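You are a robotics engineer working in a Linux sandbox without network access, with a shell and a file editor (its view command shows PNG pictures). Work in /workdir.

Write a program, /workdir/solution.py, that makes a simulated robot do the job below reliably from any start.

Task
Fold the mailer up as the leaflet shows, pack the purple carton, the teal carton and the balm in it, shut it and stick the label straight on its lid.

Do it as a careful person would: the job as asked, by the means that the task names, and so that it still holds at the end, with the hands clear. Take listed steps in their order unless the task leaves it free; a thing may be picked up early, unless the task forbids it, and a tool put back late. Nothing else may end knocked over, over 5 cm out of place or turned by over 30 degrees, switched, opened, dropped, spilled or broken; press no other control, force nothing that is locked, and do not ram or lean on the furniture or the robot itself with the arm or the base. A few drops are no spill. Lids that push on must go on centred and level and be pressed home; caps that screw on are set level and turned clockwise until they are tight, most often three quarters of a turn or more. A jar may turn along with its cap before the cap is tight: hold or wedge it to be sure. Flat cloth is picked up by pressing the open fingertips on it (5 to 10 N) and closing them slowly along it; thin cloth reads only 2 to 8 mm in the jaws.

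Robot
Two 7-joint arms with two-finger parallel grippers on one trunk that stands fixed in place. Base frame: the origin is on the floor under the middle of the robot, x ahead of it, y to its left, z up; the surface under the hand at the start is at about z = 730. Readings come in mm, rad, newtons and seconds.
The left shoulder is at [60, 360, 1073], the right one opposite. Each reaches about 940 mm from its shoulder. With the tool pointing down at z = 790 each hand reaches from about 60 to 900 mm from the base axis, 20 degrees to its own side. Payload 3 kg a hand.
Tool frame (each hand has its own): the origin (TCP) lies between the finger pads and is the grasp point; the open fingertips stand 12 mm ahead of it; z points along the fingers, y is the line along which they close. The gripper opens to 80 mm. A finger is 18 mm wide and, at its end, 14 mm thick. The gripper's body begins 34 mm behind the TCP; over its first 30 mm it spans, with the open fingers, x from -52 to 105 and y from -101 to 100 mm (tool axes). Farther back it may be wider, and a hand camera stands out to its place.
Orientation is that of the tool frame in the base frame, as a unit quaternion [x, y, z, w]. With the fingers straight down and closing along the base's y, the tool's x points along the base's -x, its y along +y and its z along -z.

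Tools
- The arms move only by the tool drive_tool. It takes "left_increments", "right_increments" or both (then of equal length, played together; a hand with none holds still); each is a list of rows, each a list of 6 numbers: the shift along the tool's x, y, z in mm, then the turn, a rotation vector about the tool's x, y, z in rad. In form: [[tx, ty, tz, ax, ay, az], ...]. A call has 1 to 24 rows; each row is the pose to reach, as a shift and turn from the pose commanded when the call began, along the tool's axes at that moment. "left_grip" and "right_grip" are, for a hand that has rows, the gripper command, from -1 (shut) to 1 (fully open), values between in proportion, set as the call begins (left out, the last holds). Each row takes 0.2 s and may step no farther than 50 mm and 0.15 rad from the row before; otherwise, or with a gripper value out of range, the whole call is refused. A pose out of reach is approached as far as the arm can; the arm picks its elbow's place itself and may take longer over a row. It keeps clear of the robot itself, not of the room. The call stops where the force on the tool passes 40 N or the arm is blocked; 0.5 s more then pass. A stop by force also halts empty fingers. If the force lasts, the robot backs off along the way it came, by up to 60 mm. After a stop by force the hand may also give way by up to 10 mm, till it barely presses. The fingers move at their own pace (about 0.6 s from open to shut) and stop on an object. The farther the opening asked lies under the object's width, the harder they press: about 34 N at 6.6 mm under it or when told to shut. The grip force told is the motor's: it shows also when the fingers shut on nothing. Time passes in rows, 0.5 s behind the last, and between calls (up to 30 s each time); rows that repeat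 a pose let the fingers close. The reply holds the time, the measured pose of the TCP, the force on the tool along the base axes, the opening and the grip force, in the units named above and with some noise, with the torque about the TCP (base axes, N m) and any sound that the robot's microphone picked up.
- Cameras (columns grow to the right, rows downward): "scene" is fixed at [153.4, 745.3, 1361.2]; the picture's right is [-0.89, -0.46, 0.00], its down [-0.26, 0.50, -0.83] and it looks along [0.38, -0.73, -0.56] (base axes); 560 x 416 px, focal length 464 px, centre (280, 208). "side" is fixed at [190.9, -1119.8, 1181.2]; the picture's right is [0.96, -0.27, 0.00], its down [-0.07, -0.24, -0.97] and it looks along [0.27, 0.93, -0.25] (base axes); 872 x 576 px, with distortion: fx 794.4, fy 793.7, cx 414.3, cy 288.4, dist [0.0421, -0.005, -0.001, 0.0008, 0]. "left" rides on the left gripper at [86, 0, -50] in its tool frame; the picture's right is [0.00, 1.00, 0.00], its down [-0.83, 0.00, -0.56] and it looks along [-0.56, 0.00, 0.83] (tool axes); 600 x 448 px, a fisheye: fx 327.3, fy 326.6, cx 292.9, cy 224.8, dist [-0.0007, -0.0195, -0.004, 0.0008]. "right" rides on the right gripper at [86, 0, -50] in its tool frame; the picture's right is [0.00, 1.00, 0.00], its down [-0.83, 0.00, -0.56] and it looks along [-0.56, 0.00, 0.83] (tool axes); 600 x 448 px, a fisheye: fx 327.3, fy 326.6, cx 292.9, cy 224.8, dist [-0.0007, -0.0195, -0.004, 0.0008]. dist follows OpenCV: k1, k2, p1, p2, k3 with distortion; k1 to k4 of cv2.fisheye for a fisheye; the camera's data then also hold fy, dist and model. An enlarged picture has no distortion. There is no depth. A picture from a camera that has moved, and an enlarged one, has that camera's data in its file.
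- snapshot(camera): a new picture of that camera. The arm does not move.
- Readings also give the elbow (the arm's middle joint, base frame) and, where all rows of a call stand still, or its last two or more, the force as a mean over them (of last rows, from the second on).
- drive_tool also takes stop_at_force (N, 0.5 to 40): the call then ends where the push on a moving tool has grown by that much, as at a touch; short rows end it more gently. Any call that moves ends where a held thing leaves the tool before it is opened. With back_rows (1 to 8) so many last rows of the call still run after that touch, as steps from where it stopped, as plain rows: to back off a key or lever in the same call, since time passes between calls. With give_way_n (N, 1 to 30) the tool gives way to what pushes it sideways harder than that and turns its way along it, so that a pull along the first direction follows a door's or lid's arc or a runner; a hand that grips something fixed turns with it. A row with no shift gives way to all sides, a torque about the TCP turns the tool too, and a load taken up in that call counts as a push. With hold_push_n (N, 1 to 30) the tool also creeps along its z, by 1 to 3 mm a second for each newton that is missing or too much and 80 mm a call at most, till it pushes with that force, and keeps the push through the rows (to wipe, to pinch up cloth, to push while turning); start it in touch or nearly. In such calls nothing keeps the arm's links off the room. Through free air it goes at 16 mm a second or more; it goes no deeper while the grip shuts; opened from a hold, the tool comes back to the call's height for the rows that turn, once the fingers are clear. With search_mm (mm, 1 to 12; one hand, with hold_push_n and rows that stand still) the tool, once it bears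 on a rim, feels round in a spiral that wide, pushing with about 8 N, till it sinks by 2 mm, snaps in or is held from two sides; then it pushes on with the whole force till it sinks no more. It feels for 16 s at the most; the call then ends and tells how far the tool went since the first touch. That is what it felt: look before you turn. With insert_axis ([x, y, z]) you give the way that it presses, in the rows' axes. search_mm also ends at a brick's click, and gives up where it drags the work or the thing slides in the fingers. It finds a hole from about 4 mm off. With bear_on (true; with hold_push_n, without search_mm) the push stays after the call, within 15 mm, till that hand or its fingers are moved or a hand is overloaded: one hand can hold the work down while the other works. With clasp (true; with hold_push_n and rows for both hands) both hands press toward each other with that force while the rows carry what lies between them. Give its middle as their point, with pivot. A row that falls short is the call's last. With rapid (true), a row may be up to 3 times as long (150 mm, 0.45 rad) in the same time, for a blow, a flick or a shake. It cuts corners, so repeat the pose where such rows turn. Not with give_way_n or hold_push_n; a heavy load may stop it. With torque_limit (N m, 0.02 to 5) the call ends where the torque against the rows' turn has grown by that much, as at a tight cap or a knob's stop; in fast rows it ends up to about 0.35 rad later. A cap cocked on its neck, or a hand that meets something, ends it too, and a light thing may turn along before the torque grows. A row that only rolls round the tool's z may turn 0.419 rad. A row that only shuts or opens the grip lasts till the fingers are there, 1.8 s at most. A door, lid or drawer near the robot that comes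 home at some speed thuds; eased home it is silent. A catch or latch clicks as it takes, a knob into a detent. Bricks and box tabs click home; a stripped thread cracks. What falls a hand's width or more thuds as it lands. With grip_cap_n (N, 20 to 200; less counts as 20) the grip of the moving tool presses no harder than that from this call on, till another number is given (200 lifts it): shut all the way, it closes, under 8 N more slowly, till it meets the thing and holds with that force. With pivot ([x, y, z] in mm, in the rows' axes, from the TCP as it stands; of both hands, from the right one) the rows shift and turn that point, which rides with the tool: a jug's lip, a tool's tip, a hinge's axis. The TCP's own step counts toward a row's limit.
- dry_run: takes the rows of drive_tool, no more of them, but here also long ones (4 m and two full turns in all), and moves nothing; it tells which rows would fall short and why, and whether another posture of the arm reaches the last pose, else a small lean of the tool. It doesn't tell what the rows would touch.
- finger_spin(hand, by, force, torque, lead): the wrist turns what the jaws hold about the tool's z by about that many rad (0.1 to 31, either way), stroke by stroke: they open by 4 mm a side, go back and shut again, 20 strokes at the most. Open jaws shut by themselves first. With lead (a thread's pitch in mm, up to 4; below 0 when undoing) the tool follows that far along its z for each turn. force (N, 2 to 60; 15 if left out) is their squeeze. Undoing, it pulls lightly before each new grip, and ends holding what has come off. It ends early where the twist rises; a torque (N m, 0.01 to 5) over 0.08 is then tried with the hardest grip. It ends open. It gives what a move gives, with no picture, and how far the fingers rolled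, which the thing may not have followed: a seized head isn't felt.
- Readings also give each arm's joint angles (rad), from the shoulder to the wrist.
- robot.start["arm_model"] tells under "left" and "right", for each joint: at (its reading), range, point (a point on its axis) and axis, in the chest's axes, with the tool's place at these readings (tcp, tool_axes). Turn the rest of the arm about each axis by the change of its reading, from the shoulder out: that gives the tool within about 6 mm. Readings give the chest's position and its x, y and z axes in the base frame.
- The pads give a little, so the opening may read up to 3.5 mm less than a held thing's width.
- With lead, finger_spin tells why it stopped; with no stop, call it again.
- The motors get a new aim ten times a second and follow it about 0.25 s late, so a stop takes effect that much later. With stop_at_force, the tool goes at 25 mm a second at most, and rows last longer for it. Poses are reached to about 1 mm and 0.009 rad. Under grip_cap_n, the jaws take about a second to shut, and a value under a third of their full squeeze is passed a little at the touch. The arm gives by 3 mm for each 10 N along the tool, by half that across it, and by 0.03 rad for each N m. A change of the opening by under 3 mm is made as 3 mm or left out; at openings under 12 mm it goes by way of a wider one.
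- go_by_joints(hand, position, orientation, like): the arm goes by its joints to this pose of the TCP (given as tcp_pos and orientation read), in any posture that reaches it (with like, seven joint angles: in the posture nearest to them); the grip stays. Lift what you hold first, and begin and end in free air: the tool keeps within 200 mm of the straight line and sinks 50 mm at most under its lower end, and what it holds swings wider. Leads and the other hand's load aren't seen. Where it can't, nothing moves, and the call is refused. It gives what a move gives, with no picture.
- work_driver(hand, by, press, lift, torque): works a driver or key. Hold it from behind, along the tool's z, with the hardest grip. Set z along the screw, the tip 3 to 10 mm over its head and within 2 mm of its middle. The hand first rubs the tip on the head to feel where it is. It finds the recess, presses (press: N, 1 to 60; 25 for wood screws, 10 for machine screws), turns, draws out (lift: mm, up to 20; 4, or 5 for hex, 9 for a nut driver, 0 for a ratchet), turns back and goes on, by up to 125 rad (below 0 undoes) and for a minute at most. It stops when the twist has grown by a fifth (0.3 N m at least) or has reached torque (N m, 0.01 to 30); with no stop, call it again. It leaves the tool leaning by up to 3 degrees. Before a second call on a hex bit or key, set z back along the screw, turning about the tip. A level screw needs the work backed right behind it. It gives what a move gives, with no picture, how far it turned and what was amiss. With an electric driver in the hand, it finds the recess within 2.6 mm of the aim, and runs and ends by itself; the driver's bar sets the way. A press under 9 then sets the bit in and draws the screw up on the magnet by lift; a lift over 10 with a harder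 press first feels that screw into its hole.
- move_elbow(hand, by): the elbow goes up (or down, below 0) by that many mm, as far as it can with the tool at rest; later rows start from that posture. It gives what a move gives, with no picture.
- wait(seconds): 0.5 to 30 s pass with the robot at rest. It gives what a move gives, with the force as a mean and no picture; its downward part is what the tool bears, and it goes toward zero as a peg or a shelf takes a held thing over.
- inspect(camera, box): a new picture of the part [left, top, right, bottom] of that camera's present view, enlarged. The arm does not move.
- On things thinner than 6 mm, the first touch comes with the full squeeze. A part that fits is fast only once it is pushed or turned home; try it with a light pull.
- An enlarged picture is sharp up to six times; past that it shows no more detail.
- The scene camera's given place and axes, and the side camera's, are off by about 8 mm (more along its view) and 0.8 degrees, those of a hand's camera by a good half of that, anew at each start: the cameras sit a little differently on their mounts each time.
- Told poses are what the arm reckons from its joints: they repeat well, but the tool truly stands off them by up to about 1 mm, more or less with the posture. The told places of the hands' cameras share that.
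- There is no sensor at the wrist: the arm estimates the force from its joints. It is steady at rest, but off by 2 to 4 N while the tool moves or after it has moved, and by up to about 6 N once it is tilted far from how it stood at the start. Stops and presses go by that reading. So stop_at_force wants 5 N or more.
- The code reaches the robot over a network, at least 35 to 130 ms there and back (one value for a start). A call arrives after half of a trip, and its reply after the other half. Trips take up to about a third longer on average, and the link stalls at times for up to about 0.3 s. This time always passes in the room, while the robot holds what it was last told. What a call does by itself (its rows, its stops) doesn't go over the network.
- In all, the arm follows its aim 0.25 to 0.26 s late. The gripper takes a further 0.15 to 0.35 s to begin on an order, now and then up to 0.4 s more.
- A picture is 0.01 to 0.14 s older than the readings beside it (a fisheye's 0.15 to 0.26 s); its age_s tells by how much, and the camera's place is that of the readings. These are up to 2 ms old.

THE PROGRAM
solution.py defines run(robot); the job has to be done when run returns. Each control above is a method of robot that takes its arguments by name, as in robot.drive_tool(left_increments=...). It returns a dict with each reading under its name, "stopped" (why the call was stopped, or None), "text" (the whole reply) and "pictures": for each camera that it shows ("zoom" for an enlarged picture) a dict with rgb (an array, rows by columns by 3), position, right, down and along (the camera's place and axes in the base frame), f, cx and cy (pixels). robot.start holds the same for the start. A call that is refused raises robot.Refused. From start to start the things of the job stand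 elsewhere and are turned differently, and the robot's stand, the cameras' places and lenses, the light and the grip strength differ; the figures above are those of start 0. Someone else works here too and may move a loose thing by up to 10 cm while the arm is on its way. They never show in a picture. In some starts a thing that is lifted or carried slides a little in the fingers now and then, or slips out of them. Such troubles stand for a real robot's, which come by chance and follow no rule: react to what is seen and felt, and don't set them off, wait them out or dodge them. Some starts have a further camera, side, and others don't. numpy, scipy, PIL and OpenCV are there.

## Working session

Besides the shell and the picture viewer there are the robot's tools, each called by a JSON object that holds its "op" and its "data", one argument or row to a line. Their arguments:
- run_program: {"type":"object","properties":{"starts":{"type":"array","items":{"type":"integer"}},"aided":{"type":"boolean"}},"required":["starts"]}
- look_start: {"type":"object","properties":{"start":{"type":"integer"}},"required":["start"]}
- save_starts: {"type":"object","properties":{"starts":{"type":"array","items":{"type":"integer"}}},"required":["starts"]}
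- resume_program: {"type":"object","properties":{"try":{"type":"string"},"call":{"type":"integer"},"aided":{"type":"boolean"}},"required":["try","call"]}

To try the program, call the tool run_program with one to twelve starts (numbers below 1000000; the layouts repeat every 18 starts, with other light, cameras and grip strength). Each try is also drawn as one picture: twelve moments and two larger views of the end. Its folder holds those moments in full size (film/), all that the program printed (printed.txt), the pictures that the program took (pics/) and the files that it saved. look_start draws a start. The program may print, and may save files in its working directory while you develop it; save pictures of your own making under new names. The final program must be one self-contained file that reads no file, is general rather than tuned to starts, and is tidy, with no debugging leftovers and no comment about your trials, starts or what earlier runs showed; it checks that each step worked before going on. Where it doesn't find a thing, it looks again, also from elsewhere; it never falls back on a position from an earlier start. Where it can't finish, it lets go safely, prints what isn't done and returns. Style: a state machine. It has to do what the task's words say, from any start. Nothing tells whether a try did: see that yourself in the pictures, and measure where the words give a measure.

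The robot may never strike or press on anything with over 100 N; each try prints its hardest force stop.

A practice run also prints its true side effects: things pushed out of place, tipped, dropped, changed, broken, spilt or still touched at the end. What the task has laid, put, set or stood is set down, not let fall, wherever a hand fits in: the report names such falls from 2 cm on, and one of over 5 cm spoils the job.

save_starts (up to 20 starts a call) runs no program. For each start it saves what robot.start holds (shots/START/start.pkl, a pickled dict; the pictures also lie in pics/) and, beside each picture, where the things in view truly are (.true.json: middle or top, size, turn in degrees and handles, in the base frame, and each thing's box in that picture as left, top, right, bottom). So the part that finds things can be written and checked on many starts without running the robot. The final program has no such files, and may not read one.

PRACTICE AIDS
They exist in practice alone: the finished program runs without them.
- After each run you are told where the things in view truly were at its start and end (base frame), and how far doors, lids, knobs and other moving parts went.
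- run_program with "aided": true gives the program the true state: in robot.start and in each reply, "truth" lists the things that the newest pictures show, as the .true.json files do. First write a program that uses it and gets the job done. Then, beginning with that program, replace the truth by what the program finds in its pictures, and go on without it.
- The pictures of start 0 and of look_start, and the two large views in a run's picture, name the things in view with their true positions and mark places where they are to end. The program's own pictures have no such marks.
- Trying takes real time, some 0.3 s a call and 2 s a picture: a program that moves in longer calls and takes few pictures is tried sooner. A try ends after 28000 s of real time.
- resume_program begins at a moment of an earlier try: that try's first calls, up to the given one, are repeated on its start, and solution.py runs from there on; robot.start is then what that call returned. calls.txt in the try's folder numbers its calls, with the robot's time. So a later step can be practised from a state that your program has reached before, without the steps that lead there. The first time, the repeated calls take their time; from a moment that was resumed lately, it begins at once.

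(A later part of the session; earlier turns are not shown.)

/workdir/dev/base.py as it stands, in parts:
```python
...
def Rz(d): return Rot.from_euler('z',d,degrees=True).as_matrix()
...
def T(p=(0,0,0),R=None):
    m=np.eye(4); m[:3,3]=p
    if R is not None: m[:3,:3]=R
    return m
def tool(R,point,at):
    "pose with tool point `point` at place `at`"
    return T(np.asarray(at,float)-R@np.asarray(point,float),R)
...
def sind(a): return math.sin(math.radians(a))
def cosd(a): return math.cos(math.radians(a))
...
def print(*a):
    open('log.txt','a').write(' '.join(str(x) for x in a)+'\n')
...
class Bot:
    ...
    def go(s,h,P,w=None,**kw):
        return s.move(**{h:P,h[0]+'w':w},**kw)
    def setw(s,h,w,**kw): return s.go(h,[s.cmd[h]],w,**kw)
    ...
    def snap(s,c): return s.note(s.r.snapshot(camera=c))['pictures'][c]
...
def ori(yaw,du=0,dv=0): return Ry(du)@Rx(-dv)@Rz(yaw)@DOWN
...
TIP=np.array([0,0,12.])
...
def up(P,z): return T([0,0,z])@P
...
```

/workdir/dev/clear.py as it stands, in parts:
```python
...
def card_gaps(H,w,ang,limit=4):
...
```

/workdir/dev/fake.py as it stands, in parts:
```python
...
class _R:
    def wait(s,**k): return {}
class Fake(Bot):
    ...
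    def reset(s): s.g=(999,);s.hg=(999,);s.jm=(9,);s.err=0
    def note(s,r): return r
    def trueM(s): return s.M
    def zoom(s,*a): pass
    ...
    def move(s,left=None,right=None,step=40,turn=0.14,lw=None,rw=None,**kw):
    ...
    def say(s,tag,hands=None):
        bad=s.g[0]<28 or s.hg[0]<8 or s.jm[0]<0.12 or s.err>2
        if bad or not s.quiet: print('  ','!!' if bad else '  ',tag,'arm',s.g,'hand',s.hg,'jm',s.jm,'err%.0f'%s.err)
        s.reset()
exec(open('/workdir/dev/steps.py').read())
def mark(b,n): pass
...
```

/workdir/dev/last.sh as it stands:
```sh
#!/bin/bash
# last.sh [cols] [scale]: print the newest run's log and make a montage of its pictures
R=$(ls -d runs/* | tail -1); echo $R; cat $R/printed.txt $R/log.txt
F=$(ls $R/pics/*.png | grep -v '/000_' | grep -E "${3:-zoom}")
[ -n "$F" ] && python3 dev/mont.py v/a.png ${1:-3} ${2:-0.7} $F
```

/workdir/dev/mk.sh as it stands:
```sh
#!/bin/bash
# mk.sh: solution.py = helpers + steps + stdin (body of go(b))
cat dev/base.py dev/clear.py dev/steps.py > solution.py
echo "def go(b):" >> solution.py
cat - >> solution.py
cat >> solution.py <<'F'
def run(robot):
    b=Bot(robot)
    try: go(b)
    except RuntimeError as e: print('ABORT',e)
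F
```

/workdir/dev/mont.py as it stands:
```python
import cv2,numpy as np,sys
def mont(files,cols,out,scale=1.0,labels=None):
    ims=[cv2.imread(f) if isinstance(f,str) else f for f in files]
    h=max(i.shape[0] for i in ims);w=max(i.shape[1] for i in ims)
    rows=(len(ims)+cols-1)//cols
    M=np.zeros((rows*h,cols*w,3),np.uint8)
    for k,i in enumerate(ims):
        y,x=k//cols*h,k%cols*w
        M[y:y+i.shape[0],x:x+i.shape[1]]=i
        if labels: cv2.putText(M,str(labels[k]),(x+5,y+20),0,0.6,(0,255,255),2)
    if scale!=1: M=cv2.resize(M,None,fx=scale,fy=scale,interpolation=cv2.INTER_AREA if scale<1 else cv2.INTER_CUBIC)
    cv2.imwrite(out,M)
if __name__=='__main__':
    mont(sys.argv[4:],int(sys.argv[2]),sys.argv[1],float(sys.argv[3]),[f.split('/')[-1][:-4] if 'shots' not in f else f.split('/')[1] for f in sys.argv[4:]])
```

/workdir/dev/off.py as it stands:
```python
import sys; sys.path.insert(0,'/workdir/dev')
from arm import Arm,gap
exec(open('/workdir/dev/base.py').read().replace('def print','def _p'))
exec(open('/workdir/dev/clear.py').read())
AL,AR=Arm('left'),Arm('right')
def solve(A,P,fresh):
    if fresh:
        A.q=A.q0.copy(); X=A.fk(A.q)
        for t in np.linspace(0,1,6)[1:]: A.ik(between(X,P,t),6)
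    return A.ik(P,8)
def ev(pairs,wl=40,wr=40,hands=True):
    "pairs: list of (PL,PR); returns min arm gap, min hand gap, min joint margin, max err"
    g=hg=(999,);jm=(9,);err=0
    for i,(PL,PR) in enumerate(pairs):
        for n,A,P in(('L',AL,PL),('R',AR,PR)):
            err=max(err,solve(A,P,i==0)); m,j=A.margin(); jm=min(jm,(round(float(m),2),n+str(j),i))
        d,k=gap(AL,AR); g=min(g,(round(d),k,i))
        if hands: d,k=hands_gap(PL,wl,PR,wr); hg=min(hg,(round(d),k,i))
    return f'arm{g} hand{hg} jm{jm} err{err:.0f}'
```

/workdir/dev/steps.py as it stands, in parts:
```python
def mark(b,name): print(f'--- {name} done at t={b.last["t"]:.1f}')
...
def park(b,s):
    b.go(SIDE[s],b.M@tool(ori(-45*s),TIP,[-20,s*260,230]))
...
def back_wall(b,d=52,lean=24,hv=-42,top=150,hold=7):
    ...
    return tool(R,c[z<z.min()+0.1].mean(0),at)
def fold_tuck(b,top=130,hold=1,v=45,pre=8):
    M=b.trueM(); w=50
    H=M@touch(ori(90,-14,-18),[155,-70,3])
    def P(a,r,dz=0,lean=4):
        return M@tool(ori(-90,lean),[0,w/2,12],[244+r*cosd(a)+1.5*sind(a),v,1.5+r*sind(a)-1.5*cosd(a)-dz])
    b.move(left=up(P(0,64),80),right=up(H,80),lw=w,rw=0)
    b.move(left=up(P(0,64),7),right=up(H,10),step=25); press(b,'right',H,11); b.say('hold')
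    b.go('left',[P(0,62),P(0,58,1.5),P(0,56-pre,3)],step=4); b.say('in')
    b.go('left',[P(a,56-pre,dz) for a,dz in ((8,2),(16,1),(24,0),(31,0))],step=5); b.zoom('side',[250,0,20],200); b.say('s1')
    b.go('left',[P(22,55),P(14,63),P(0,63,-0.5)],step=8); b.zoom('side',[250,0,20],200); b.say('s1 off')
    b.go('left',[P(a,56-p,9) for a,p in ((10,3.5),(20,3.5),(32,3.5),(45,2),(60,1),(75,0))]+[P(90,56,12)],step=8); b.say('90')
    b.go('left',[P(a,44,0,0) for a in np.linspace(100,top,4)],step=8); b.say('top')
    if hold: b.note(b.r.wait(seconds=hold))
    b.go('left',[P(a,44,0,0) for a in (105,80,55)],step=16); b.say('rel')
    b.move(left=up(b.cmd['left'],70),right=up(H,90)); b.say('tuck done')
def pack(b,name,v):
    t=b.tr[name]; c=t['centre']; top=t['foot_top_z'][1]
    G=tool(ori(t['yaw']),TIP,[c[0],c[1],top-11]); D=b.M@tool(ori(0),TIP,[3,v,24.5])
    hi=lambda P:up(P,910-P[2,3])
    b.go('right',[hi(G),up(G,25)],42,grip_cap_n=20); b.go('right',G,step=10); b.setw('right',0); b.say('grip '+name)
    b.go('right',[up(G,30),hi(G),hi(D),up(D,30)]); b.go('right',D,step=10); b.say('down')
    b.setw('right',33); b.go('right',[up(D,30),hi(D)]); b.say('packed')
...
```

```bash
cd /workdir && dev/last.sh 2 0.6; tail -1 runs/059*/calls.txt
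```

```text
runs/059_start0
[17] start:  | M 0,0,2 -90.0 t0 | L [ -4 133 112] d[0.0 0.0 0.0] F[-1  1  1] w40 | R [   0 -127  113] d[0.0 0.0 0.0] F[0 0 1] w40
[25] hold:  | M 0,0,2 -90.0 t0 | L [284  44  21] d[-0.4 0.5 -0.4] F[0 1 1] w50 | R [165 -65  18] d[-3.0 -2.4 -8.7] F[ 0  0 16] w0
[27] in:  | M -3,-3,2 -89.0 t0 | L [272  46  14] d[-4.3 -1.4 -3.5] F[8 5 4] w51 | R [164 -65  18] d[-1.8 -1.9 -8.8] F[-3 -2 18] w0
[29] s1:  | M -5,-6,2 -88.0 t0 | L [262  45  39] d[0.2 0.1 -0.2] F[ 0  2 -1] w50 | R [163 -65  18] d[-0.8 -1.9 -8.7] F[-5 -2 18] w0
[31] s1 off:  | M -5,-6,2 -88.0 t0 | L [283  45  15] d[-0.3 0.0 -0.6] F[1 1 0] w50 | R [163 -65  18] d[-0.8 -1.9 -8.7] F[-5 -2 18] w0
[34] 90:  | M -5,-6,2 -88.0 t0 | L [222  44  60] d[-0.5 0.5 -0.3] F[1 0 0] w50 | R [163 -65  18] d[-0.8 -1.9 -8.7] F[-5 -2 18] w0
[36] top:  | M -5,-6,2 -88.0 t0 | L [192  45  48] d[-0.1 0.0 -0.1] F[-1  1  0] w50 | R [163 -65  18] d[-0.8 -1.9 -8.7] F[-5 -2 18] w0
[39] rel:  | M -5,-6,2 -88.0 t0 | L [245  46  49] d[0.2 -0.5 -0.1] F[1 0 1] w50 | R [163 -65  18] d[-0.9 -1.9 -8.7] F[-6 -3 18] w0
[41] tuck done:  | M -5,-6,2 -88.0 t0 | L [246  45 118] d[-0.5 0.1 0.3] F[0 3 1] w50 | R [165 -64 109] d[-0.4 -0.8 0.8] F[ 0  1 -1] w0
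--- tuck done at t=40.6
[41] x:  | M -5,-6,2 -88.0 t0 | L [246  45 118] d[-0.5 0.1 0.3] F[0 3 1] w50 | R [165 -64 109] d[-0.4 -0.8 0.8] F[ 0  1 -1] w0
[('mailer tuck flap', 0.0)]
[46] hold:  | M 0,-0,1 -88.0 t0 | L [92 50 18] d[-2.6 1.5 -7.5] F[ 1 -2 20] w80 | R [-105  -44   30] d[-0.4 0.8 0.0] F[ 0 -1  0] w56
[48] in:  | M 0,-0,2 -88.0 t0 | L [92 51 18] d[-2.8 0.7 -7.4] F[ 1  0 18] w80 | R [-97 -44  11] d[2.6 0.8 -0.4] F[-7 -1  4] w56 !R:finger/table 4
[49] a=10: FW=6 | M 1,-0,2 -87.0 t0 | L [92 51 18] d[-3.1 0.5 -7.5] F[ 2  1 18] w80 | R [-96 -45  19] d[1.9 1.4 2.1] F[-6 -3 -1] w56
[50] a=30: BW=4 FW=12 | M 2,-0,6 -87.0 t4 | L [93 52 19] d[-3.5 0.4 -8.2] F[ 3  1 20] w79 | R [-92 -46  39] d[3.4 2.6 2.5] F[-9 -4 -1] w57
[52] a=60: FW=54 | M 3,-0,2 -87.0 t1 | L [93 52 18] d[-3.9 -0.1 -7.5] F[ 4  2 19] w79 | R [-69 -45  64] d[1.4 1.3 1.7] F[-7 -2 -1] w56
[54] a=100: FW=95 | M 3,-0,1 -87.0 t0 | L [93 52 18] d[-3.8 -0.1 -7.4] F[ 4  2 18] w79 | R [-30 -45  67] d[0.9 0.2 0.4] F[-4  2  3] w56
[56] a=130: FW=127 | M 3,-0,1 -87.0 t0 | L [93 52 18] d[-3.8 -0.1 -7.4] F[ 4  2 19] w79 | R [ -9 -45  56] d[0.6 0.1 -0.8] F[-5 -1  2] w56
[57] a=152: FW=143 RFE=-15 | M 3,-0,1 -87.0 t0 | L [93 52 18] d[-3.7 -0.1 -7.5] F[ 4  2 18] w79 | R [  0 -45  47] d[3.0 -0.3 -5.7] F[-8 -4 14] w56 !L:body/front wall 3
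[66] rel: FW=85 RFE=-12 | M 3,-0,1 -87.0 t0 | L [93 52 18] d[-3.7 -0.1 -7.4] F[ 3  3 19] w79 | R [-60 -44  76] d[-0.3 0.5 0.1] F[-1 -1  0] w56
[67] up: FW=85 LFE=-12 RFE=-12 | M 1,-0,2 -87.0 t0 | L [ 92  52 118] d[-0.4 -0.7 0.7] F[-1  1 -1] w80 | R [-59 -43 155] d[-0.5 0.2 1.0] F[ 1 -1  0] w56
--- front done at t=67.3
[67] x: FW=85 LFE=-12 RFE=-12 | M 1,-0,2 -87.0 t0 | L [ 92  52 118] d[-0.4 -0.7 0.7] F[-1  1 -1] w80 | R [-59 -43 155] d[-0.5 0.2 1.0] F[ 1 -1  0] w56
[72] in:  | M 1,-1,2 -87.0 t0 | L [199 110  15] d[-0.6 -4.9 -0.4] F[ 0 12  1] w62 | R [ 200 -111   15] d[-2.0 5.1 -0.3] F[ -4 -13   5] w61
[75] s1: LLW=28 RLW=27 | M 0,0,2 -87.0 t0 | L [199 105  40] d[-0.9 -5.1 -1.0] F[ 0 13  5] w62 | R [ 200 -104   39] d[-1.7 4.7 -0.2] F[  0 -13   3] w61 !HANDS body/body 10
[76] s1 off: LLW=10 RLW=9 | M -1,0,2 -87.0 t0 | L [198 119  63] d[-0.2 0.1 -0.3] F[0 2 0] w60 | R [ 198 -119   62] d[-0.5 -0.3 0.3] F[1 0 0] w60
[81] ready: LLW=10 RLW=9 | M -1,0,2 -87.0 t0 | L [198 156  13] d[-0.3 0.3 0.4] F[-1  0  0] w0 | R [ 199 -156   13] d[-0.6 -0.5 -0.2] F[ 0 -1  0] w0
[84] 90: LLW=90 RLW=90 | M -1,-1,2 -87.0 t0 | L [198  98  55] d[-0.4 -0.1 0.1] F[0 2 1] w0 | R [199 -97  56] d[-1.2 -0.1 -0.4] F[ 0 -2  3] w0 !L:finger/left lid wing 4
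[86] 170: LLW=172 RLW=172 | M -1,0,2 -87.0 t0 | L [199  58  21] d[-0.8 0.2 -0.6] F[-1  1  3] w0 | R [199 -57  21] d[-0.6 -0.5 -0.7] F[1 0 2] w0
[89] held: LLW=172 RLW=172 | M -1,0,2 -87.0 t0 | L [199  58  21] d[-0.8 0.2 -0.5] F[0 1 3] w0 | R [199 -57  21] d[-0.6 -0.5 -0.6] F[ 1 -1  3] w0
[91] rel: LLW=97 RLW=97 | M -2,0,2 -87.0 t0 | L [198 105  55] d[-0.4 -0.3 -0.1] F[0 0 1] w0 | R [ 199 -104   55] d[-0.9 -0.3 0.3] F[0 0 1] w0
--- wings done at t=92.3
[92] x: LLW=97 RLW=97 | M -2,0,2 -87.0 t0 | L [199 104  95] d[-0.5 0.2 -0.1] F[ 0  0 -1] w0 | R [ 198 -104   94] d[-0.4 -0.7 1.3] F[ 0 -2  0] w0
[99] wing: FW=85 LLW=90 RFE=-12 | M 0,-0,2 -87.0 t0 | L [181  87  33] d[-0.3 0.3 0.7] F[2 1 0] w3 | R [-19 -42  25] d[-0.6 0.1 1.2] F[ 0 -1  0] w80 !L:body/left lid wing -1, L:finger/left lid wing -0
[102] hold: FW=85 LLW=90 RFE=-12 | M 0,-0,1 -87.0 t0 | L [181  87  33] d[-0.3 0.3 0.6] F[3 2 0] w3 | R [-19 -42  16] d[-2.4 -2.5 -10.0] F[ 0 -1 24] w80 !L:body/left lid wing -1, L:finger/left lid wing -0, R:cam/front wall 4
[104] a=24: BW=13 FW=85 LLW=90 L=-9 RFE=-12 | M 0,-0,3 -87.0 t2 | L [175  86  60] d[0.2 0.6 -0.1] F[ 2  2 -6] w3 | R [-19 -42  17] d[-2.4 -2.4 -11.3] F[-1 -1 27] w80 !L:finger/left lid wing -0
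[105] a=50: BW=32 FW=85 LLW=90 L=-25 RFE=-12 | M -1,1,4 -86.0 t2 | L [162  89  83] d[-3.6 -1.9 -1.0] F[ 8  4 -5] w3 | R [-20 -42  18] d[-1.8 -2.7 -11.6] F[-3 -2 27] w80 !L:finger/left lid wing -2
[108] a=100: BW=88 FW=85 LLW=91 L=-80 RFE=-12 | M -2,1,1 -86.0 t0 | L [113  88 104] d[-5.7 -1.2 -8.4] F[ 8  5 12] w3 | R [-20 -41  16] d[-1.6 -2.8 -10.2] F[-2  0 23] w80 !L:body/left lid wing -4, L:finger/left lid wing -2
[110] a=140: BW=134 FW=85 LLW=90 L=-133 RFE=-12 RLW=97 | M -2,1,1 -86.0 t0 | L [72 88 79] d[-1.3 -0.8 -5.1] F[2 5 8] w3 | R [-20 -41  16] d[-1.6 -2.8 -10.2] F[-2  0 23] w80 !L:body/left lid wing -1, L:finger/left lid wing -2
[111] a=150: BW=139 FW=85 LBE=-8 LLW=91 L=-140 RBE=-8 RFE=-12 RLW=97 | M -2,1,1 -86.0 t0 | L [69 88 74] d[-4.3 -0.9 -8.4] F[ 6  5 15] w3 | R [-20 -41  16] d[-1.6 -2.8 -10.2] F[-2  0 24] w80 !L:body/left lid wing -0, L:finger/left lid wing -1
[118] held: BW=139 FW=85 LBE=-9 LLW=91 L=-140 RBE=-9 RFE=-12 RLW=97 | M -2,0,1 -86.0 t0 | L [69 88 74] d[-4.3 -0.7 -8.3] F[ 6  5 14] w3 | R [-20 -41  16] d[-1.6 -2.8 -10.2] F[-2  0 23] w80 !L:body/left lid wing -0, L:finger/left lid wing -0
[121] back: BW=90 FW=85 LLW=90 L=-90 RFE=-12 | M -1,0,2 -87.0 t0 | L [118  87  96] d[0.5 0.1 0.4] F[ 1  1 -5] w3 | R [-19 -42  16] d[-1.9 -2.4 -10.2] F[-2 -1 24] w80 !L:body/left lid wing -1, L:finger/left lid wing -0
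[125] off: BW=72 FW=85 LLW=90 L=-88 RFE=-12 RLW=97 | M -1,-1,1 -87.0 t0 | L [133  87 173] d[-0.0 0.1 0.1] F[ 1  0 -1] w30 | R [-19 -41 126] d[-0.0 -1.1 0.4] F[-1  1  0] w80
--- back done at t=129.3
[129] x: LFE=-12 RFE=-12 | M -1,-1,1 -87.0 t0 | L [-20 260 241] d[0.3 -0.3 1.2] F[2 1 0] w30 | R [ -18 -259  242] d[-1.7 -1.2 0.4] F[ 1  1 -1] w80
73 129.3 s inspect
```

```bash
cd /workdir && python3 - <<'E'
s=open('dev/steps.py').read()
a=s.index("def fold_tuck"); e=s.index("def pack(")
s=s[:a]+'''def fold_tuck(b,top=135,hold=1,v=58):
    M=b.trueM()
    H=M@tool(ori(0,-10,3),TIP,[184,-86,23])
    def P(a,r,dz=12,lean=5):
        return M@tool(ori(0,lean,8),[9,0,12],[244+r*cosd(a)+1.5*sind(a),v,max(3,1.5+r*sind(a)-1.5*cosd(a)-dz)])
    b.move(left=up(P(0,64),80),right=up(H,60),lw=0,rw=36)
    b.move(left=up(P(0,64),6),right=H,step=20); b.setw('right',0); b.say('hold')
    b.move(left=P(0,62),right=up(H,9),step=4); b.zoom('side',[250,0,20],250); b.say('lifted')
    b.move(left=[P(8,53),P(17,53),P(25,53)],right=[up(H,9),up(H,4),up(H,-1)],step=4); b.zoom('side',[250,0,20],250); b.say('in')
    b.go('left',[P(a,56-p) for a,p in ((35,3),(45,2),(60,1),(75,0))]+[P(90,56)],step=8); b.zoom('side',[250,0,20],250); b.say('90')
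    b.go('left',[P(a,44,0,5+(a-90)*.25) for a in np.linspace(100,top,4)],step=8); b.zoom('side',[250,0,20],250); b.say('top')
    if hold: b.note(b.r.wait(seconds=hold))
    b.go('left',[P(a,44,0) for a in (105,80,55)],step=16); b.say('rel')
    b.setw('right',30); b.move(left=up(b.cmd['left'],70),right=up(H,70)); b.zoom('side',[250,0,20],250); b.say('tuck done')
'''+s[e:]
open('dev/steps.py','w').write(s)
E
cat > /tmp/t.py <<'E'
exec(open('/workdir/dev/fake.py').read())
def fine(b,*a): b.say(a[0])
for kw in (dict(),):
  for c in ((449,162),(335,65),(335,250),(380,15),(390,160),(430,70),(470,50),(470,250)):
    print('tuck',c,kw); b=Fake(T([*c,730],Rz(0)),True)
    b.move(left=b.M@T([198,104,95],ori(-90)),right=b.M@T([198,-104,95],ori(90))); b.reset()
    fold_tuck(b,**kw)
E
time python3 /tmp/t.py; grep -n "92\.[0-9] s" runs/059*/calls.txt
```

```text
tuck (449, 162) {}
   !! hold arm (26, (5, 6)) hand (34, 'cam/body') jm (0.71, 'l2') err0
   !! lifted arm (26, (5, 6)) hand (35, 'cam/body') jm (0.7, 'l2') err0
   !! in arm (22, (5, 6)) hand (31, 'cam/body') jm (0.73, 'l2') err0
   !! 90 arm (7, (5, 6)) hand (28, 'body/box') jm (0.79, 'l2') err0
   !! top arm (9, (5, 6)) hand (9, 'body/body') jm (0.92, 'l2') err0
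   !! rel arm (3, (5, 6)) hand (18, 'body/body') jm (0.88, 'l2') err0
   !! tuck done arm (19, (5, 6)) hand (30, 'cam/body') jm (0.81, 'r2') err0
tuck (335, 65) {}
   !! 90 arm (22, (5, 6)) hand (28, 'body/box') jm (0.97, 'l4') err0
   !! top arm (22, (5, 6)) hand (9, 'body/body') jm (0.98, 'l4') err0
   !! rel arm (19, (5, 6)) hand (18, 'body/body') jm (0.93, 'l4') err0
tuck (335, 250) {}
   !! hold arm (17, (5, 6)) hand (34, 'cam/body') jm (0.63, 'l4') err0
   !! in arm (25, (5, 6)) hand (31, 'cam/body') jm (0.86, 'r2') err0
   !! 90 arm (-1, (5, 6)) hand (28, 'body/box') jm (0.84, 'l4') err0
   !! top arm (1, (5, 6)) hand (9, 'body/body') jm (0.84, 'l4') err0
   !! rel arm (-7, (5, 6)) hand (18, 'body/body') jm (0.79, 'l4') err0
   !! tuck done arm (15, (5, 6)) hand (30, 'cam/body') jm (0.86, 'r2') err0
tuck (380, 15) {}
   !! rel arm (27, (5, 6)) hand (18, 'body/body') jm (0.93, 'l2') err0
tuck (390, 160) {}
   !! in arm (26, (5, 6)) hand (31, 'cam/body') jm (0.89, 'l2') err0
   !! 90 arm (7, (5, 6)) hand (28, 'body/box') jm (0.94, 'l2') err0
   !! top arm (8, (5, 6)) hand (9, 'body/body') jm (1.05, 'l2') err0
   !! rel arm (3, (5, 6)) hand (18, 'body/body') jm (1.02, 'l2') err0
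   !! tuck done arm (19, (5, 6)) hand (30, 'cam/body') jm (0.93, 'r2') err0
tuck (430, 70) {}
   !! 90 arm (19, (5, 6)) hand (28, 'body/box') jm (0.78, 'l2') err0
   !! top arm (20, (5, 6)) hand (9, 'body/body') jm (0.9, 'l2') err0
   !! rel arm (16, (5, 6)) hand (18, 'body/body') jm (0.87, 'l2') err0
   !! tuck done arm (27, (5, 6)) hand (30, 'cam/body') jm (0.93, 'l2') err0
tuck (470, 50) {}
   !! 90 arm (21, (5, 6)) hand (28, 'body/box') jm (0.62, 'l2') err0
   !! top arm (22, (5, 6)) hand (9, 'body/body') jm (0.77, 'l2') err0
   !! rel arm (18, (5, 6)) hand (18, 'body/body') jm (0.73, 'l2') err0
tuck (470, 250) {}
   !! hold arm (12, (5, 6)) hand (34, 'cam/body') jm (0.55, 'r2') err0
   !! lifted arm (7, (5, 6)) hand (35, 'cam/body') jm (0.57, 'r2') err0
   !! in arm (7, (5, 6)) hand (31, 'cam/body') jm (0.54, 'r2') err0
   !! 90 arm (1, (5, 6)) hand (28, 'body/box') jm (0.75, 'l2') err0
   !! top arm (2, (5, 6)) hand (9, 'body/body') jm (0.89, 'l2') err0
   !! rel arm (-5, (5, 6)) hand (18, 'body/body') jm (0.85, 'l2') err0
   !! tuck done arm (7, (5, 6)) hand (30, 'cam/body') jm (0.54, 'r2') err0
54:54 92.3 s drive_tool
55:55 92.3 s snapshot
real	0m3.400s
user	0m3.201s
sys	0m0.106s
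```

```bash
cd /workdir && python3 - <<'E'
s=open('dev/steps.py').read()
s=s.replace("""def fold_tuck(b,top=135,hold=1,v=58):
    M=b.trueM()
    H=M@tool(ori(0,-10,3),TIP,[184,-86,23])""","""def fold_tuck(b,top=135,hold=1,v=58,out=18,hl=-12,ht=1):
    M=b.trueM()
    H=M@tool(ori(0,hl,ht),TIP,[180,-86.5,23])""").replace("return M@tool(ori(0,lean,8),[9,0,12],[244+r","return M@tool(ori(0,lean,out),[9,0,12],[244+r").replace("v,max(3,1.5+r*sind(a)-1.5*cosd(a)-dz)])","v,max(5.5,1.5+r*sind(a)-1.5*cosd(a)-dz)])")
open('dev/steps.py','w').write(s)
E
cat > /tmp/t.py <<'E'
exec(open('/workdir/dev/fake.py').read())
def fine(b,*a): b.say(a[0])
for kw in (dict(),):
  for c in ((449,162),(335,65),(335,250),(380,15),(430,70),(470,50),(470,250)):
    print('tuck',c,kw); b=Fake(T([*c,730],Rz(0)),True)
    b.move(left=b.M@T([198,104,95],ori(-90)),right=b.M@T([198,-104,95],ori(90))); b.reset()
    fold_tuck(b,**kw)
for a,r,dz,lean in ((0,62,12,5),(25,53,12,5),(60,55,12,5),(90,56,12,5),(110,44,0,10),(135,44,0,16)):
    P=tool(ori(0,lean,18),[9,0,12],[244+r*cosd(a)+1.5*sind(a),58,max(5.5,1.5+r*sind(a)-1.5*cosd(a)-dz)])
    ang={'tuck flap':a,'left lid wing':97,'right lid wing':90}
    print(a,card_gaps(P,0,ang,8),card_gaps(tool(ori(0,-12,1),TIP,[180,-86.5,23]),3,ang,8))
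E
time python3 /tmp/t.py
```

```text
tuck (449, 162) {}
tuck (335, 65) {}
tuck (335, 250) {}
tuck (380, 15) {}
tuck (430, 70) {}
tuck (470, 50) {}
tuck (470, 250) {}
0 [] ['finger/right lid wing -1']
25 ['finger/tuck flap -1'] ['finger/right lid wing -1']
60 ['finger/tuck flap 0'] ['finger/right lid wing -1']
90 ['finger/tuck flap 2'] ['finger/right lid wing -1']
110 ['finger/tuck flap 6'] ['finger/right lid wing -1']
135 ['finger/left lid wing -3'] ['finger/right lid wing -1']
real	0m2.513s
user	0m2.564s
sys	0m0.068s
```

```bash
cd /workdir && sed -i 's/def fold_tuck(b,top=135,hold=1,v=58,out=18/def fold_tuck(b,top=135,hold=1,v=50,out=19/' dev/steps.py && sed -i 's/ori(0,lean,18)/ori(0,lean,19)/; s/sind(a),58,max/sind(a),50,max/' /tmp/t.py && python3 /tmp/t.py && dev/mk.sh <<'E'
    b.snap('scene'); b.trueM(); b.say('start')
    fold_tuck(b); mark(b,'tuck'); b.snap('scene'); b.say('x')
    back_wall(b); park(b,1); park(b,-1); mark(b,'back'); b.zoom('side',[100,0,20],500); b.say('x')
E
```

```text
tuck (449, 162) {}
tuck (335, 65) {}
tuck (335, 250) {}
tuck (380, 15) {}
tuck (430, 70) {}
tuck (470, 50) {}
tuck (470, 250) {}
0 ['cam/left lid wing 7'] ['finger/right lid wing -1']
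25 ['finger/tuck flap -4'] ['finger/right lid wing -1']
60 ['finger/tuck flap -1'] ['finger/right lid wing -1']
90 ['finger/tuck flap -0'] ['finger/right lid wing -1']
110 ['finger/tuck flap 4'] ['finger/right lid wing -1']
135 ['finger/left lid wing -4'] ['finger/right lid wing -1']
```

{"op": "resume_program", "data": {
  "try": "059_start0",
  "call": 55,
  "aided": true
}}

```text
start 0: the program ran to its end; ended at 146 s after 37 calls; force stops 0; side effects: none; picture: runs/060_start0/film.png
truly, at the start (base frame, mm): mailer middle [529.0, 147.0, 731.0], turned -106.0 degrees; purple carton middle [774.0, -134.0, 749.0], turned -12.0 degrees; mailer inside top [533.0, 146.0, 733.0], turned -106.0 degrees; teal carton middle [760.0, -189.0, 749.0], turned -15.0 degrees; balm middle [746.0, -244.0, 747.0], turned -18.0 degrees; label middle [410.0, -187.0, 805.0], turned -76.0 degrees; label feeder middle [447.0, -178.0, 767.0], turned -76.0 degrees; swatch stick middle [624.0, -368.0, 748.0], turned 89.0 degrees; swatch stick middle [658.0, -368.0, 748.0], turned 90.0 degrees; mailer front wall middle [440.0, 173.0, 731.0], turned to 0.0 degrees (shut 90.0, open 0.0); swatch stick middle [691.0, -368.0, 748.0], turned 91.0 degrees; mailer back wall middle [618.0, 121.0, 731.0], turned to -0.0 degrees (shut 90.0, open 0.0); mailer left outer wall middle [565.0, 272.0, 731.0], turned to 0.0 degrees (shut 90.0, open 0.0); mailer right outer wall middle [492.0, 23.0, 731.0], turned to 0.0 degrees (shut 90.0, open 0.0); mailer left front ear middle [475.0, 291.0, 731.0], turned to -0.0 degrees (shut 90.0, open 0.0); mailer right front ear middle [406.0, 56.0, 731.0], turned to -0.0 degrees (shut 90.0, open 0.0)
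truly, at the end (base frame, mm): mailer middle [442.0, 155.0, 731.0], turned -87.0 degrees; purple carton middle [774.0, -134.0, 749.0], turned -12.0 degrees; mailer inside top [446.0, 155.0, 733.0], turned -87.0 degrees; teal carton middle [760.0, -189.0, 749.0], turned -15.0 degrees; balm middle [746.0, -244.0, 747.0], turned -18.0 degrees; label middle [410.0, -187.0, 805.0], turned -76.0 degrees; label feeder middle [447.0, -178.0, 767.0], turned -76.0 degrees; mailer left inner wall middle [431.0, 354.0, 732.0], turned to 0.0 degrees (shut 90.0, open 0.0); mailer right inner wall middle [453.0, -44.0, 732.0], turned to 0.3 degrees (shut 90.0, open 0.0); mailer left front ear middle [366.0, 273.0, 761.0], turned to -11.6 degrees (shut 90.0, open 0.0); mailer right front ear middle [379.0, 29.0, 761.0], turned to -11.7 degrees (shut 90.0, open 0.0); mailer left wall top middle [433.0, 319.0, 732.0], turned to 0.2 degrees (shut 90.0, open 0.0); mailer right wall top middle [451.0, -10.0, 732.0], turned to 0.5 degrees (shut 90.0, open 0.0); mailer left back ear middle [507.0, 281.0, 760.0], turned to -0.9 degrees (shut 90.0, open 0.0); mailer right back ear middle [520.0, 36.0, 760.0], turned to -0.9 degrees (shut 90.0, open 0.0); mailer left outer wall middle [435.0, 284.0, 732.0], turned to 0.0 degrees (shut 90.0, open 0.0)
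truly, parts that move: mailer front wall turns from 90 (shut) to 0 (open) degrees: 0 at the start, 0 to 146.3 on the way, 84.6 at the end; mailer back wall turns from 90 (shut) to 0 (open) degrees: -0 at the start, -0.1 to 139.2 on the way, 72.1 at the end; mailer left outer wall turns from 90 (shut) to 0 (open) degrees: 0 at the start, 0 to 0.9 on the way, 0 at the end; mailer right outer wall turns from 90 (shut) to 0 (open) degrees: 0 at the start, 0 to 1.4 on the way, 0 at the end; mailer left front ear turns from 90 (shut) to 0 (open) degrees: -0 at the start, -11.7 to -0 on the way, -11.6 at the end; mailer right front ear turns from 90 (shut) to 0 (open) degrees: -0 at the start, -27.7 to -0 on the way, -11.7 at the end; mailer left wall top turns from 90 (shut) to 0 (open) degrees: 0.1 at the start, 0.1 to 0.2 on the way, 0.2 at the end; mailer right wall top turns from 90 (shut) to 0 (open) degrees: 0.1 at the start, 0.1 to 0.5 on the way, 0.5 at the end
```

```bash
cd /workdir && dev/last.sh 3 0.6; tail -1 runs/060*/calls.txt
```

```text
runs/060_start0
[92] start: LLW=97 RLW=97 | M 0,-0,2 -87.0 t0 | L [200 104  95] d[0.0 0.0 0.0] F[ 0  0 -1] w0 | R [ 200 -104   94] d[0.0 0.0 0.0] F[ 0 -2  0] w0
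[98] hold: LLW=97 RLW=91 | M 0,-0,2 -87.0 t0 | L [318  54  22] d[-0.0 -0.0 0.2] F[-1  1  0] w0 | R [177 -87  35] d[0.2 0.3 -0.1] F[1 0 0] w3 !R:finger/right lid wing -0
[100] lifted: LLW=97 RLW=89 | M -0,-1,7 -87.0 t2 | L [316  54  16] d[0.1 -0.0 -0.4] F[-1  0  1] w0 | R [177 -87  43] d[0.4 0.5 0.3] F[ 0 -1  1] w3 !R:finger/right lid wing -2
[102] in: LLW=97 RLW=92 TF=3 | M -3,-6,4 -85.0 t1 | L [305  55  21] d[-2.0 -1.5 -0.2] F[ 4  3 -1] w0 | R [176 -87  35] d[1.3 0.3 -1.1] F[-6 -3  2] w3 !R:finger/right lid wing -2
[104] 90: LLW=97 RLW=91 TF=11 | M -0,-1,2 -87.0 t0 | L [255  54  56] d[0.3 -0.4 0.1] F[ 1  2 -1] w0 | R [178 -87  35] d[-0.6 0.5 -1.1] F[0 0 2] w3 !R:finger/right lid wing -1
[106] top: LLW=97 RLW=91 TF=11 | M -0,-1,2 -87.0 t0 | L [226  54  41] d[-0.2 -0.1 0.8] F[-1  2  2] w0 | R [178 -87  35] d[-0.2 0.4 -1.0] F[-2 -1  4] w3 !L:finger/left lid wing -3, R:finger/right lid wing -1
[110] rel: LLW=97 RLW=91 TF=11 | M -0,-1,2 -87.0 t0 | L [280  54  47] d[0.2 -0.2 0.1] F[0 2 0] w0 | R [178 -87  35] d[-0.1 0.4 -1.0] F[-2  0  4] w3 !R:finger/right lid wing -1
[112] tuck done: LLW=97 RLW=91 TF=11 | M -0,-1,2 -87.0 t0 | L [280  54 117] d[0.9 -0.1 0.5] F[-1  1  0] w0 | R [177 -87 103] d[0.1 0.6 1.3] F[1 1 0] w30
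--- tuck done at t=112.0
[112] x: LLW=97 RLW=91 TF=11 | M -0,-1,2 -87.0 t0 | L [280  54 117] d[0.9 -0.1 0.5] F[-1  1  0] w0 | R [177 -87 103] d[0.1 0.6 1.3] F[1 1 0] w30
[117] wing: FW=85 LLW=90 RFE=-12 TF=11 | M -1,0,2 -87.0 t0 | L [181  87  34] d[-0.1 0.1 0.3] F[2 1 1] w3 | R [-19 -43  26] d[0.2 1.0 0.4] F[ 0 -1  0] w80 !L:body/left lid wing -0, L:finger/left lid wing -0
[119] hold: FW=85 LLW=90 RFE=-12 TF=11 | M 0,0,1 -87.0 t0 | L [181  87  34] d[-0.1 -0.0 0.1] F[3 1 1] w3 | R [-20 -43  16] d[-1.4 -1.4 -10.2] F[-1 -1 21] w79 !L:body/left lid wing -0, L:finger/left lid wing -0
[121] a=24: BW=11 FW=85 LLW=90 L=-9 RFE=-12 TF=11 | M -1,0,4 -87.0 t2 | L [176  87  59] d[-0.5 0.2 0.5] F[ 2  1 -5] w3 | R [-20 -43  17] d[-1.5 -1.3 -11.5] F[-3 -3 26] w79 !L:finger/left lid wing -0
[123] a=50: BW=30 FW=85 LLW=90 L=-23 RFE=-12 TF=11 | M -2,1,4 -86.0 t3 | L [162  89  83] d[-3.5 -2.1 -1.4] F[ 9  4 -5] w3 | R [-20 -42  18] d[-1.0 -1.8 -11.7] F[-4 -3 25] w79 !L:finger/left lid wing -2
[126] a=100: BW=89 FW=85 LLW=90 L=-81 RFE=-12 TF=11 | M -2,1,1 -86.0 t0 | L [112  88 105] d[-4.5 -1.4 -9.0] F[ 8  4 16] w3 | R [-21 -43  16] d[-0.6 -1.6 -10.1] F[-2  0 21] w79 !L:body/left lid wing -4, L:finger/left lid wing -2, R:cam/front wall 4
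[127] a=140: BW=134 FW=85 LLW=90 L=-134 RFE=-12 RLW=91 | M -2,1,1 -86.0 t0 | L [72 88 79] d[-1.2 -1.0 -4.7] F[1 5 7] w3 | R [-21 -43  16] d[-0.6 -1.6 -10.1] F[-2  0 21] w79 !L:body/left lid wing -1, L:finger/left lid wing -1, R:cam/front wall 4
[128] a=150: BW=139 FW=85 LBE=-8 LLW=91 L=-140 RBE=-8 RFE=-12 RLW=91 | M -2,1,1 -86.0 t0 | L [68 88 74] d[-3.9 -0.9 -8.5] F[ 6  5 16] w3 | R [-21 -43  16] d[-0.6 -1.6 -10.1] F[-2  0 21] w79 !L:body/left lid wing -0, L:finger/left lid wing -1, R:cam/front wall 4
[136] held: BW=139 FW=85 LBE=-9 LLW=91 L=-140 RBE=-9 RFE=-12 RLW=91 | M -2,1,1 -86.0 t0 | L [68 88 74] d[-4.0 -0.7 -8.4] F[ 6  4 15] w3 | R [-21 -43  16] d[-0.6 -1.6 -10.1] F[-1  0 21] w79 !L:body/left lid wing -0, L:finger/left lid wing -1, R:cam/front wall 4
[138] back: BW=90 FW=85 LLW=90 L=-90 RFE=-12 TF=11 | M -1,0,2 -87.0 t0 | L [118  87  96] d[0.4 0.1 0.3] F[ 1  0 -7] w3 | R [-20 -43  16] d[-1.4 -1.5 -10.2] F[-1 -1 21] w79 !L:body/left lid wing -0, L:finger/left lid wing -0, R:cam/front wall 4
[142] off: BW=72 FW=85 LLW=90 L=-89 RFE=-12 RLW=91 | M -1,0,1 -87.0 t0 | L [132  88 172] d[0.5 -0.8 1.0] F[ 1  0 -1] w30 | R [-19 -43 125] d[-0.2 1.4 0.6] F[0 0 0] w80
--- back done at t=146.2
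[146] x: LFE=-12 RFE=-12 | M -1,0,1 -87.0 t0 | L [-20 261 241] d[0.3 -0.9 1.3] F[0 0 2] w30 | R [ -19 -260  243] d[-1.4 -0.1 -0.9] F[-1 -1  0] w80
92 146.2 s inspect
```

View /workdir/v/a.png

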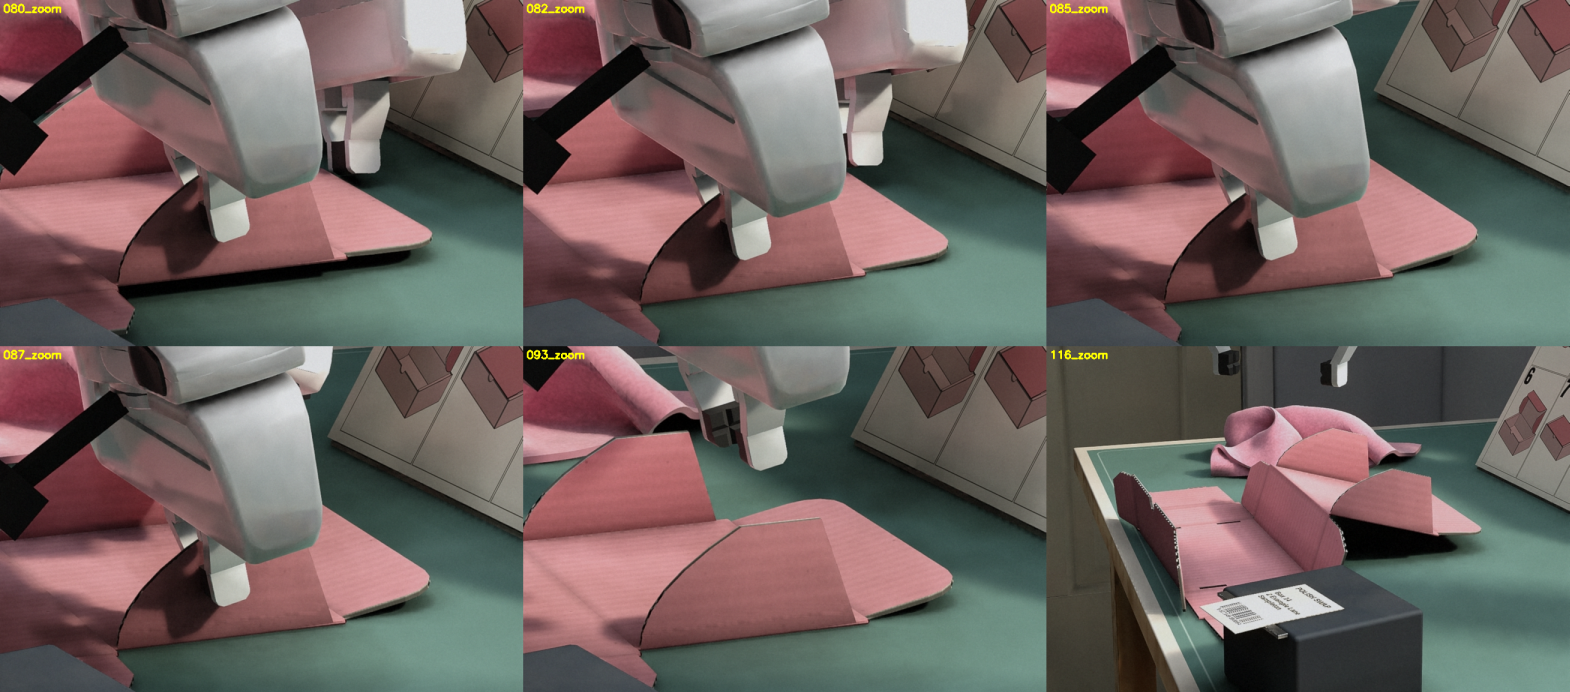

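```bash
cd /workdir && python3 - <<'E'
s=open('dev/steps.py').read()
a=s.index("def fold_tuck"); e=s.index("def pack(")
s=s[:a]+'''def fold_tuck(b,top=135,hold=1,v=44,out=17,lean=20):
    M=b.trueM()
    H=M@tool(ori(0,-12,1),TIP,[180,-86.5,23])
    def Q(u,z,lean=lean): return M@tool(ori(0,lean,out),[9,0,12],[u,v,z])
    def P(a,r,lean=lean): return Q(244+r*cosd(a)+1.5*sind(a),1.5+r*sind(a)-1.5*cosd(a),lean)
    b.move(left=Q(308,80),right=up(H,60),lw=0,rw=36)
    b.move(left=Q(308,16),right=H,step=20); b.setw('right',0); b.say('hold')
    b.move(left=Q(304,11),right=up(H,13),step=4); b.say('lifted')
    b.go('left',Q(289,11),step=4); b.zoom('side',[250,0,20],250); b.say('in')
    b.move(left=Q(286,12),right=up(H,-2),step=4); b.zoom('side',[250,0,20],250); b.say('lowered')
    b.go('left',[P(22,43),P(35,42)],step=6); b.say('35')
    b.go('left',[P(50,42),P(70,42),P(90,42)],step=8); b.zoom('side',[250,0,20],250); b.say('90')
    b.go('left',[P(a,44) for a in np.linspace(100,top,4)],step=8); b.zoom('side',[250,0,20],250); b.say('top')
    if hold: b.note(b.r.wait(seconds=hold))
    b.go('left',[P(a,44) for a in (105,80,55)],step=16); b.say('rel')
    b.setw('right',30); b.move(left=up(b.cmd['left'],70),right=up(H,70)); b.zoom('side',[250,0,20],250); b.say('tuck done')
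'''+s[e:]
open('dev/steps.py','w').write(s)
E
cat > /tmp/t.py <<'E'
exec(open('/workdir/dev/fake.py').read())
for c in ((449,162),(335,65),(335,250),(380,15),(430,70),(430,250)):
    print('tuck',c); b=Fake(T([*c,730],Rz(0)),True)
    b.move(left=b.M@T([198,104,95],ori(-90)),right=b.M@T([198,-104,95],ori(90))); b.reset()
    fold_tuck(b)
E
python3 /tmp/t.py; dev/mk.sh <<'E'
    b.snap('scene'); b.trueM(); b.say('start')
    fold_tuck(b); mark(b,'tuck'); b.snap('scene'); b.say('x')
E
```

```text
tuck (449, 162)
tuck (335, 65)
tuck (335, 250)
   !! hold arm (27, (5, 6)) hand (43, 'body/box') jm (0.66, 'l4') err0
tuck (380, 15)
tuck (430, 70)
tuck (430, 250)
   !! hold arm (27, (5, 6)) hand (43, 'body/box') jm (0.61, 'l2') err0
```

{"op": "resume_program", "data": {
  "try": "059_start0",
  "call": 55,
  "aided": true
}}

```text
start 0: the program ran to its end; ended at 114 s after 21 calls; force stops 0; side effects: none; picture: runs/061_start0/film.png
truly, at the start (base frame, mm): mailer middle [529.0, 147.0, 731.0], turned -106.0 degrees; purple carton middle [774.0, -134.0, 749.0], turned -12.0 degrees; mailer inside top [533.0, 146.0, 733.0], turned -106.0 degrees; teal carton middle [760.0, -189.0, 749.0], turned -15.0 degrees; balm middle [746.0, -244.0, 747.0], turned -18.0 degrees; label middle [410.0, -187.0, 805.0], turned -76.0 degrees; label feeder middle [447.0, -178.0, 767.0], turned -76.0 degrees; swatch stick middle [624.0, -368.0, 748.0], turned 89.0 degrees; swatch stick middle [658.0, -368.0, 748.0], turned 90.0 degrees; mailer front wall middle [440.0, 173.0, 731.0], turned to 0.0 degrees (shut 90.0, open 0.0); swatch stick middle [691.0, -368.0, 748.0], turned 91.0 degrees; mailer back wall middle [618.0, 121.0, 731.0], turned to -0.0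 degrees (shut 90.0, open 0.0); mailer left outer wall middle [565.0, 272.0, 731.0], turned to 0.0 degrees (shut 90.0, open 0.0); mailer right outer wall middle [492.0, 23.0, 731.0], turned to 0.0 degrees (shut 90.0, open 0.0); mailer left front ear middle [475.0, 291.0, 731.0], turned to -0.0 degrees (shut 90.0, open 0.0); mailer right front ear middle [406.0, 56.0, 731.0], turned to -0.0 degrees (shut 90.0, open 0.0)
truly, at the end (base frame, mm): mailer middle [442.0, 155.0, 732.0], turned -87.0 degrees; purple carton middle [774.0, -134.0, 749.0], turned -12.0 degrees; mailer inside top [446.0, 156.0, 733.0], turned -87.0 degrees; teal carton middle [760.0, -189.0, 749.0], turned -15.0 degrees; balm middle [746.0, -244.0, 747.0], turned -18.0 degrees; label middle [410.0, -187.0, 805.0], turned -76.0 degrees; mailer right lid wing middle [632.0, 79.0, 755.0], turned to 91.2 degrees (shut 90.0, open 0.0); mailer tuck flap middle [713.0, 171.0, 738.0], turned to 12.4 degrees (shut 90.0, open 0.0); mailer lid middle [627.0, 166.0, 732.0], turned to -0.1 degrees (shut 90.0, open 0.0); mailer left lid wing middle [623.0, 250.0, 755.0], turned to 96.6 degrees (shut 90.0, open 0.0); mailer right back ear middle [541.0, 38.0, 732.0], turned to 1.1 degrees (shut 90.0, open 0.0); mailer back wall middle [535.0, 161.0, 732.0], turned to -0.1 degrees (shut 90.0, open 0.0); leaflet middle [927.0, 187.0, 863.0], turned -83.0 degrees; mailer right outer wall middle [450.0, 26.0, 732.0], turned to 0.4 degrees (shut 90.0, open 0.0); mailer right wall top middle [452.0, -9.0, 732.0], turned to 0.3 degrees (shut 90.0, open 0.0); mailer right inner wall middle [454.0, -43.0, 733.0], turned to 0.1 degrees (shut 90.0, open 0.0)
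truly, parts that move: mailer front wall turns from 90 (shut) to 0 (open) degrees: 0 at the start, 0 to 0 on the way, 0 at the end; mailer back wall turns from 90 (shut) to 0 (open) degrees: -0 at the start, -0.3 to -0 on the way, -0.1 at the end; mailer left outer wall turns from 90 (shut) to 0 (open) degrees: 0 at the start, 0 to 0 on the way, 0 at the end; mailer right outer wall turns from 90 (shut) to 0 (open) degrees: 0 at the start, 0 to 5.1 on the way, 0.4 at the end; mailer left front ear turns from 90 (shut) to 0 (open) degrees: -0 at the start, -0 to -0 on the way, -0 at the end; mailer right front ear turns from 90 (shut) to 0 (open) degrees: -0 at the start, -0 to -0 on the way, -0 at the end; mailer right lid wing turns from 90 (shut) to 0 (open) degrees: 97.2 at the start, 88.4 to 97.6 on the way, 91.2 at the end; mailer left lid wing turns from 90 (shut) to 0 (open) degrees: 96.8 at the start, 96.6 to 96.8 on the way, 96.6 at the end
```

```bash
cd /workdir && dev/last.sh 3 0.6; tail -1 runs/061*/calls.txt
```

```text
runs/061_start0
[92] start: LLW=97 RLW=97 | M 0,-0,2 -87.0 t0 | L [200 104  95] d[0.0 0.0 0.0] F[ 0  0 -1] w0 | R [ 200 -104   94] d[0.0 0.0 0.0] F[ 0 -2  0] w0
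[98] hold: LLW=97 RLW=91 | M -0,-1,2 -87.0 t0 | L [320  47  24] d[-0.0 0.2 -0.5] F[0 1 0] w0 | R [178 -86  34] d[-0.2 -0.1 0.3] F[0 0 1] w3 !R:finger/right lid wing -1
[100] lifted: LLW=97 RLW=88 | M -0,-1,11 -87.0 t3 | L [316  48  19] d[0.1 -0.1 0.0] F[-2  0  0] w0 | R [178 -87  48] d[-0.2 0.2 -0.5] F[0 0 0] w3 !R:finger/right lid wing -3
[101] in: LLW=97 L=-2 RLW=89 | M -7,-11,8 -84.0 t2 | L [303  49  20] d[-1.9 -1.7 -0.8] F[ 6  3 -1] w0 | R [175 -86  47] d[2.1 0.0 0.9] F[-4 -2 -1] w3 !R:finger/right lid wing -2
[103] lowered: LLW=97 RBE=2 RLW=94 ROW=2 TF=4 | M -8,-14,5 -83.0 t2 | L [301  50  21] d[-2.7 -2.8 -1.3] F[7 4 0] w0 | R [176 -86  34] d[1.9 -0.1 -1.7] F[-8 -4  5] w3 !R:finger/right lid wing -1
[104] 35: LLW=97 RBE=5 RLW=98 ROW=5 TF=10 | M -10,-20,11 -81.0 t5 | L [295  51  34] d[-3.7 -3.9 -1.5] F[ 8  5 -2] w0 | R [175 -86  35] d[2.3 0.2 -1.9] F[-9 -4  6] w4 !R:finger/right lid wing -5
[106] 90: LLW=97 RLW=91 TF=12 | M -1,-1,2 -87.0 t0 | L [258  48  51] d[0.3 -0.5 -0.1] F[ 1  1 -1] w0 | R [178 -86  34] d[-0.3 -0.2 -1.6] F[-1  0  3] w3 !R:finger/right lid wing -1
[108] top: LLW=97 RLW=91 TF=12 | M -1,-1,2 -87.0 t0 | L [226  47  41] d[-0.2 0.2 0.3] F[ 1  1 -1] w0 | R [178 -86  34] d[-0.3 -0.2 -1.6] F[-1  0  4] w3 !L:finger/left lid wing 2, R:finger/right lid wing -1
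[111] rel: LLW=97 RLW=91 TF=12 | M -1,-1,2 -87.0 t0 | L [282  48  45] d[0.5 -0.4 -0.3] F[ 0  1 -1] w0 | R [178 -86  34] d[-0.1 -0.1 -1.6] F[-2 -1  5] w3 !R:finger/right lid wing -1
[113] tuck done: LLW=97 RLW=91 TF=12 | M -1,-1,2 -87.0 t0 | L [282  48 115] d[0.4 -0.3 -0.3] F[0 1 1] w0 | R [178 -87 105] d[-0.5 0.2 -0.3] F[-1  0 -1] w30
--- tuck done at t=113.4
[113] x: LLW=97 RLW=91 TF=12 | M -1,-1,2 -87.0 t0 | L [282  48 115] d[0.4 -0.3 -0.3] F[0 1 1] w0 | R [178 -87 105] d[-0.5 0.2 -0.3] F[-1  0 -1] w30
76 113.6 s snapshot
```

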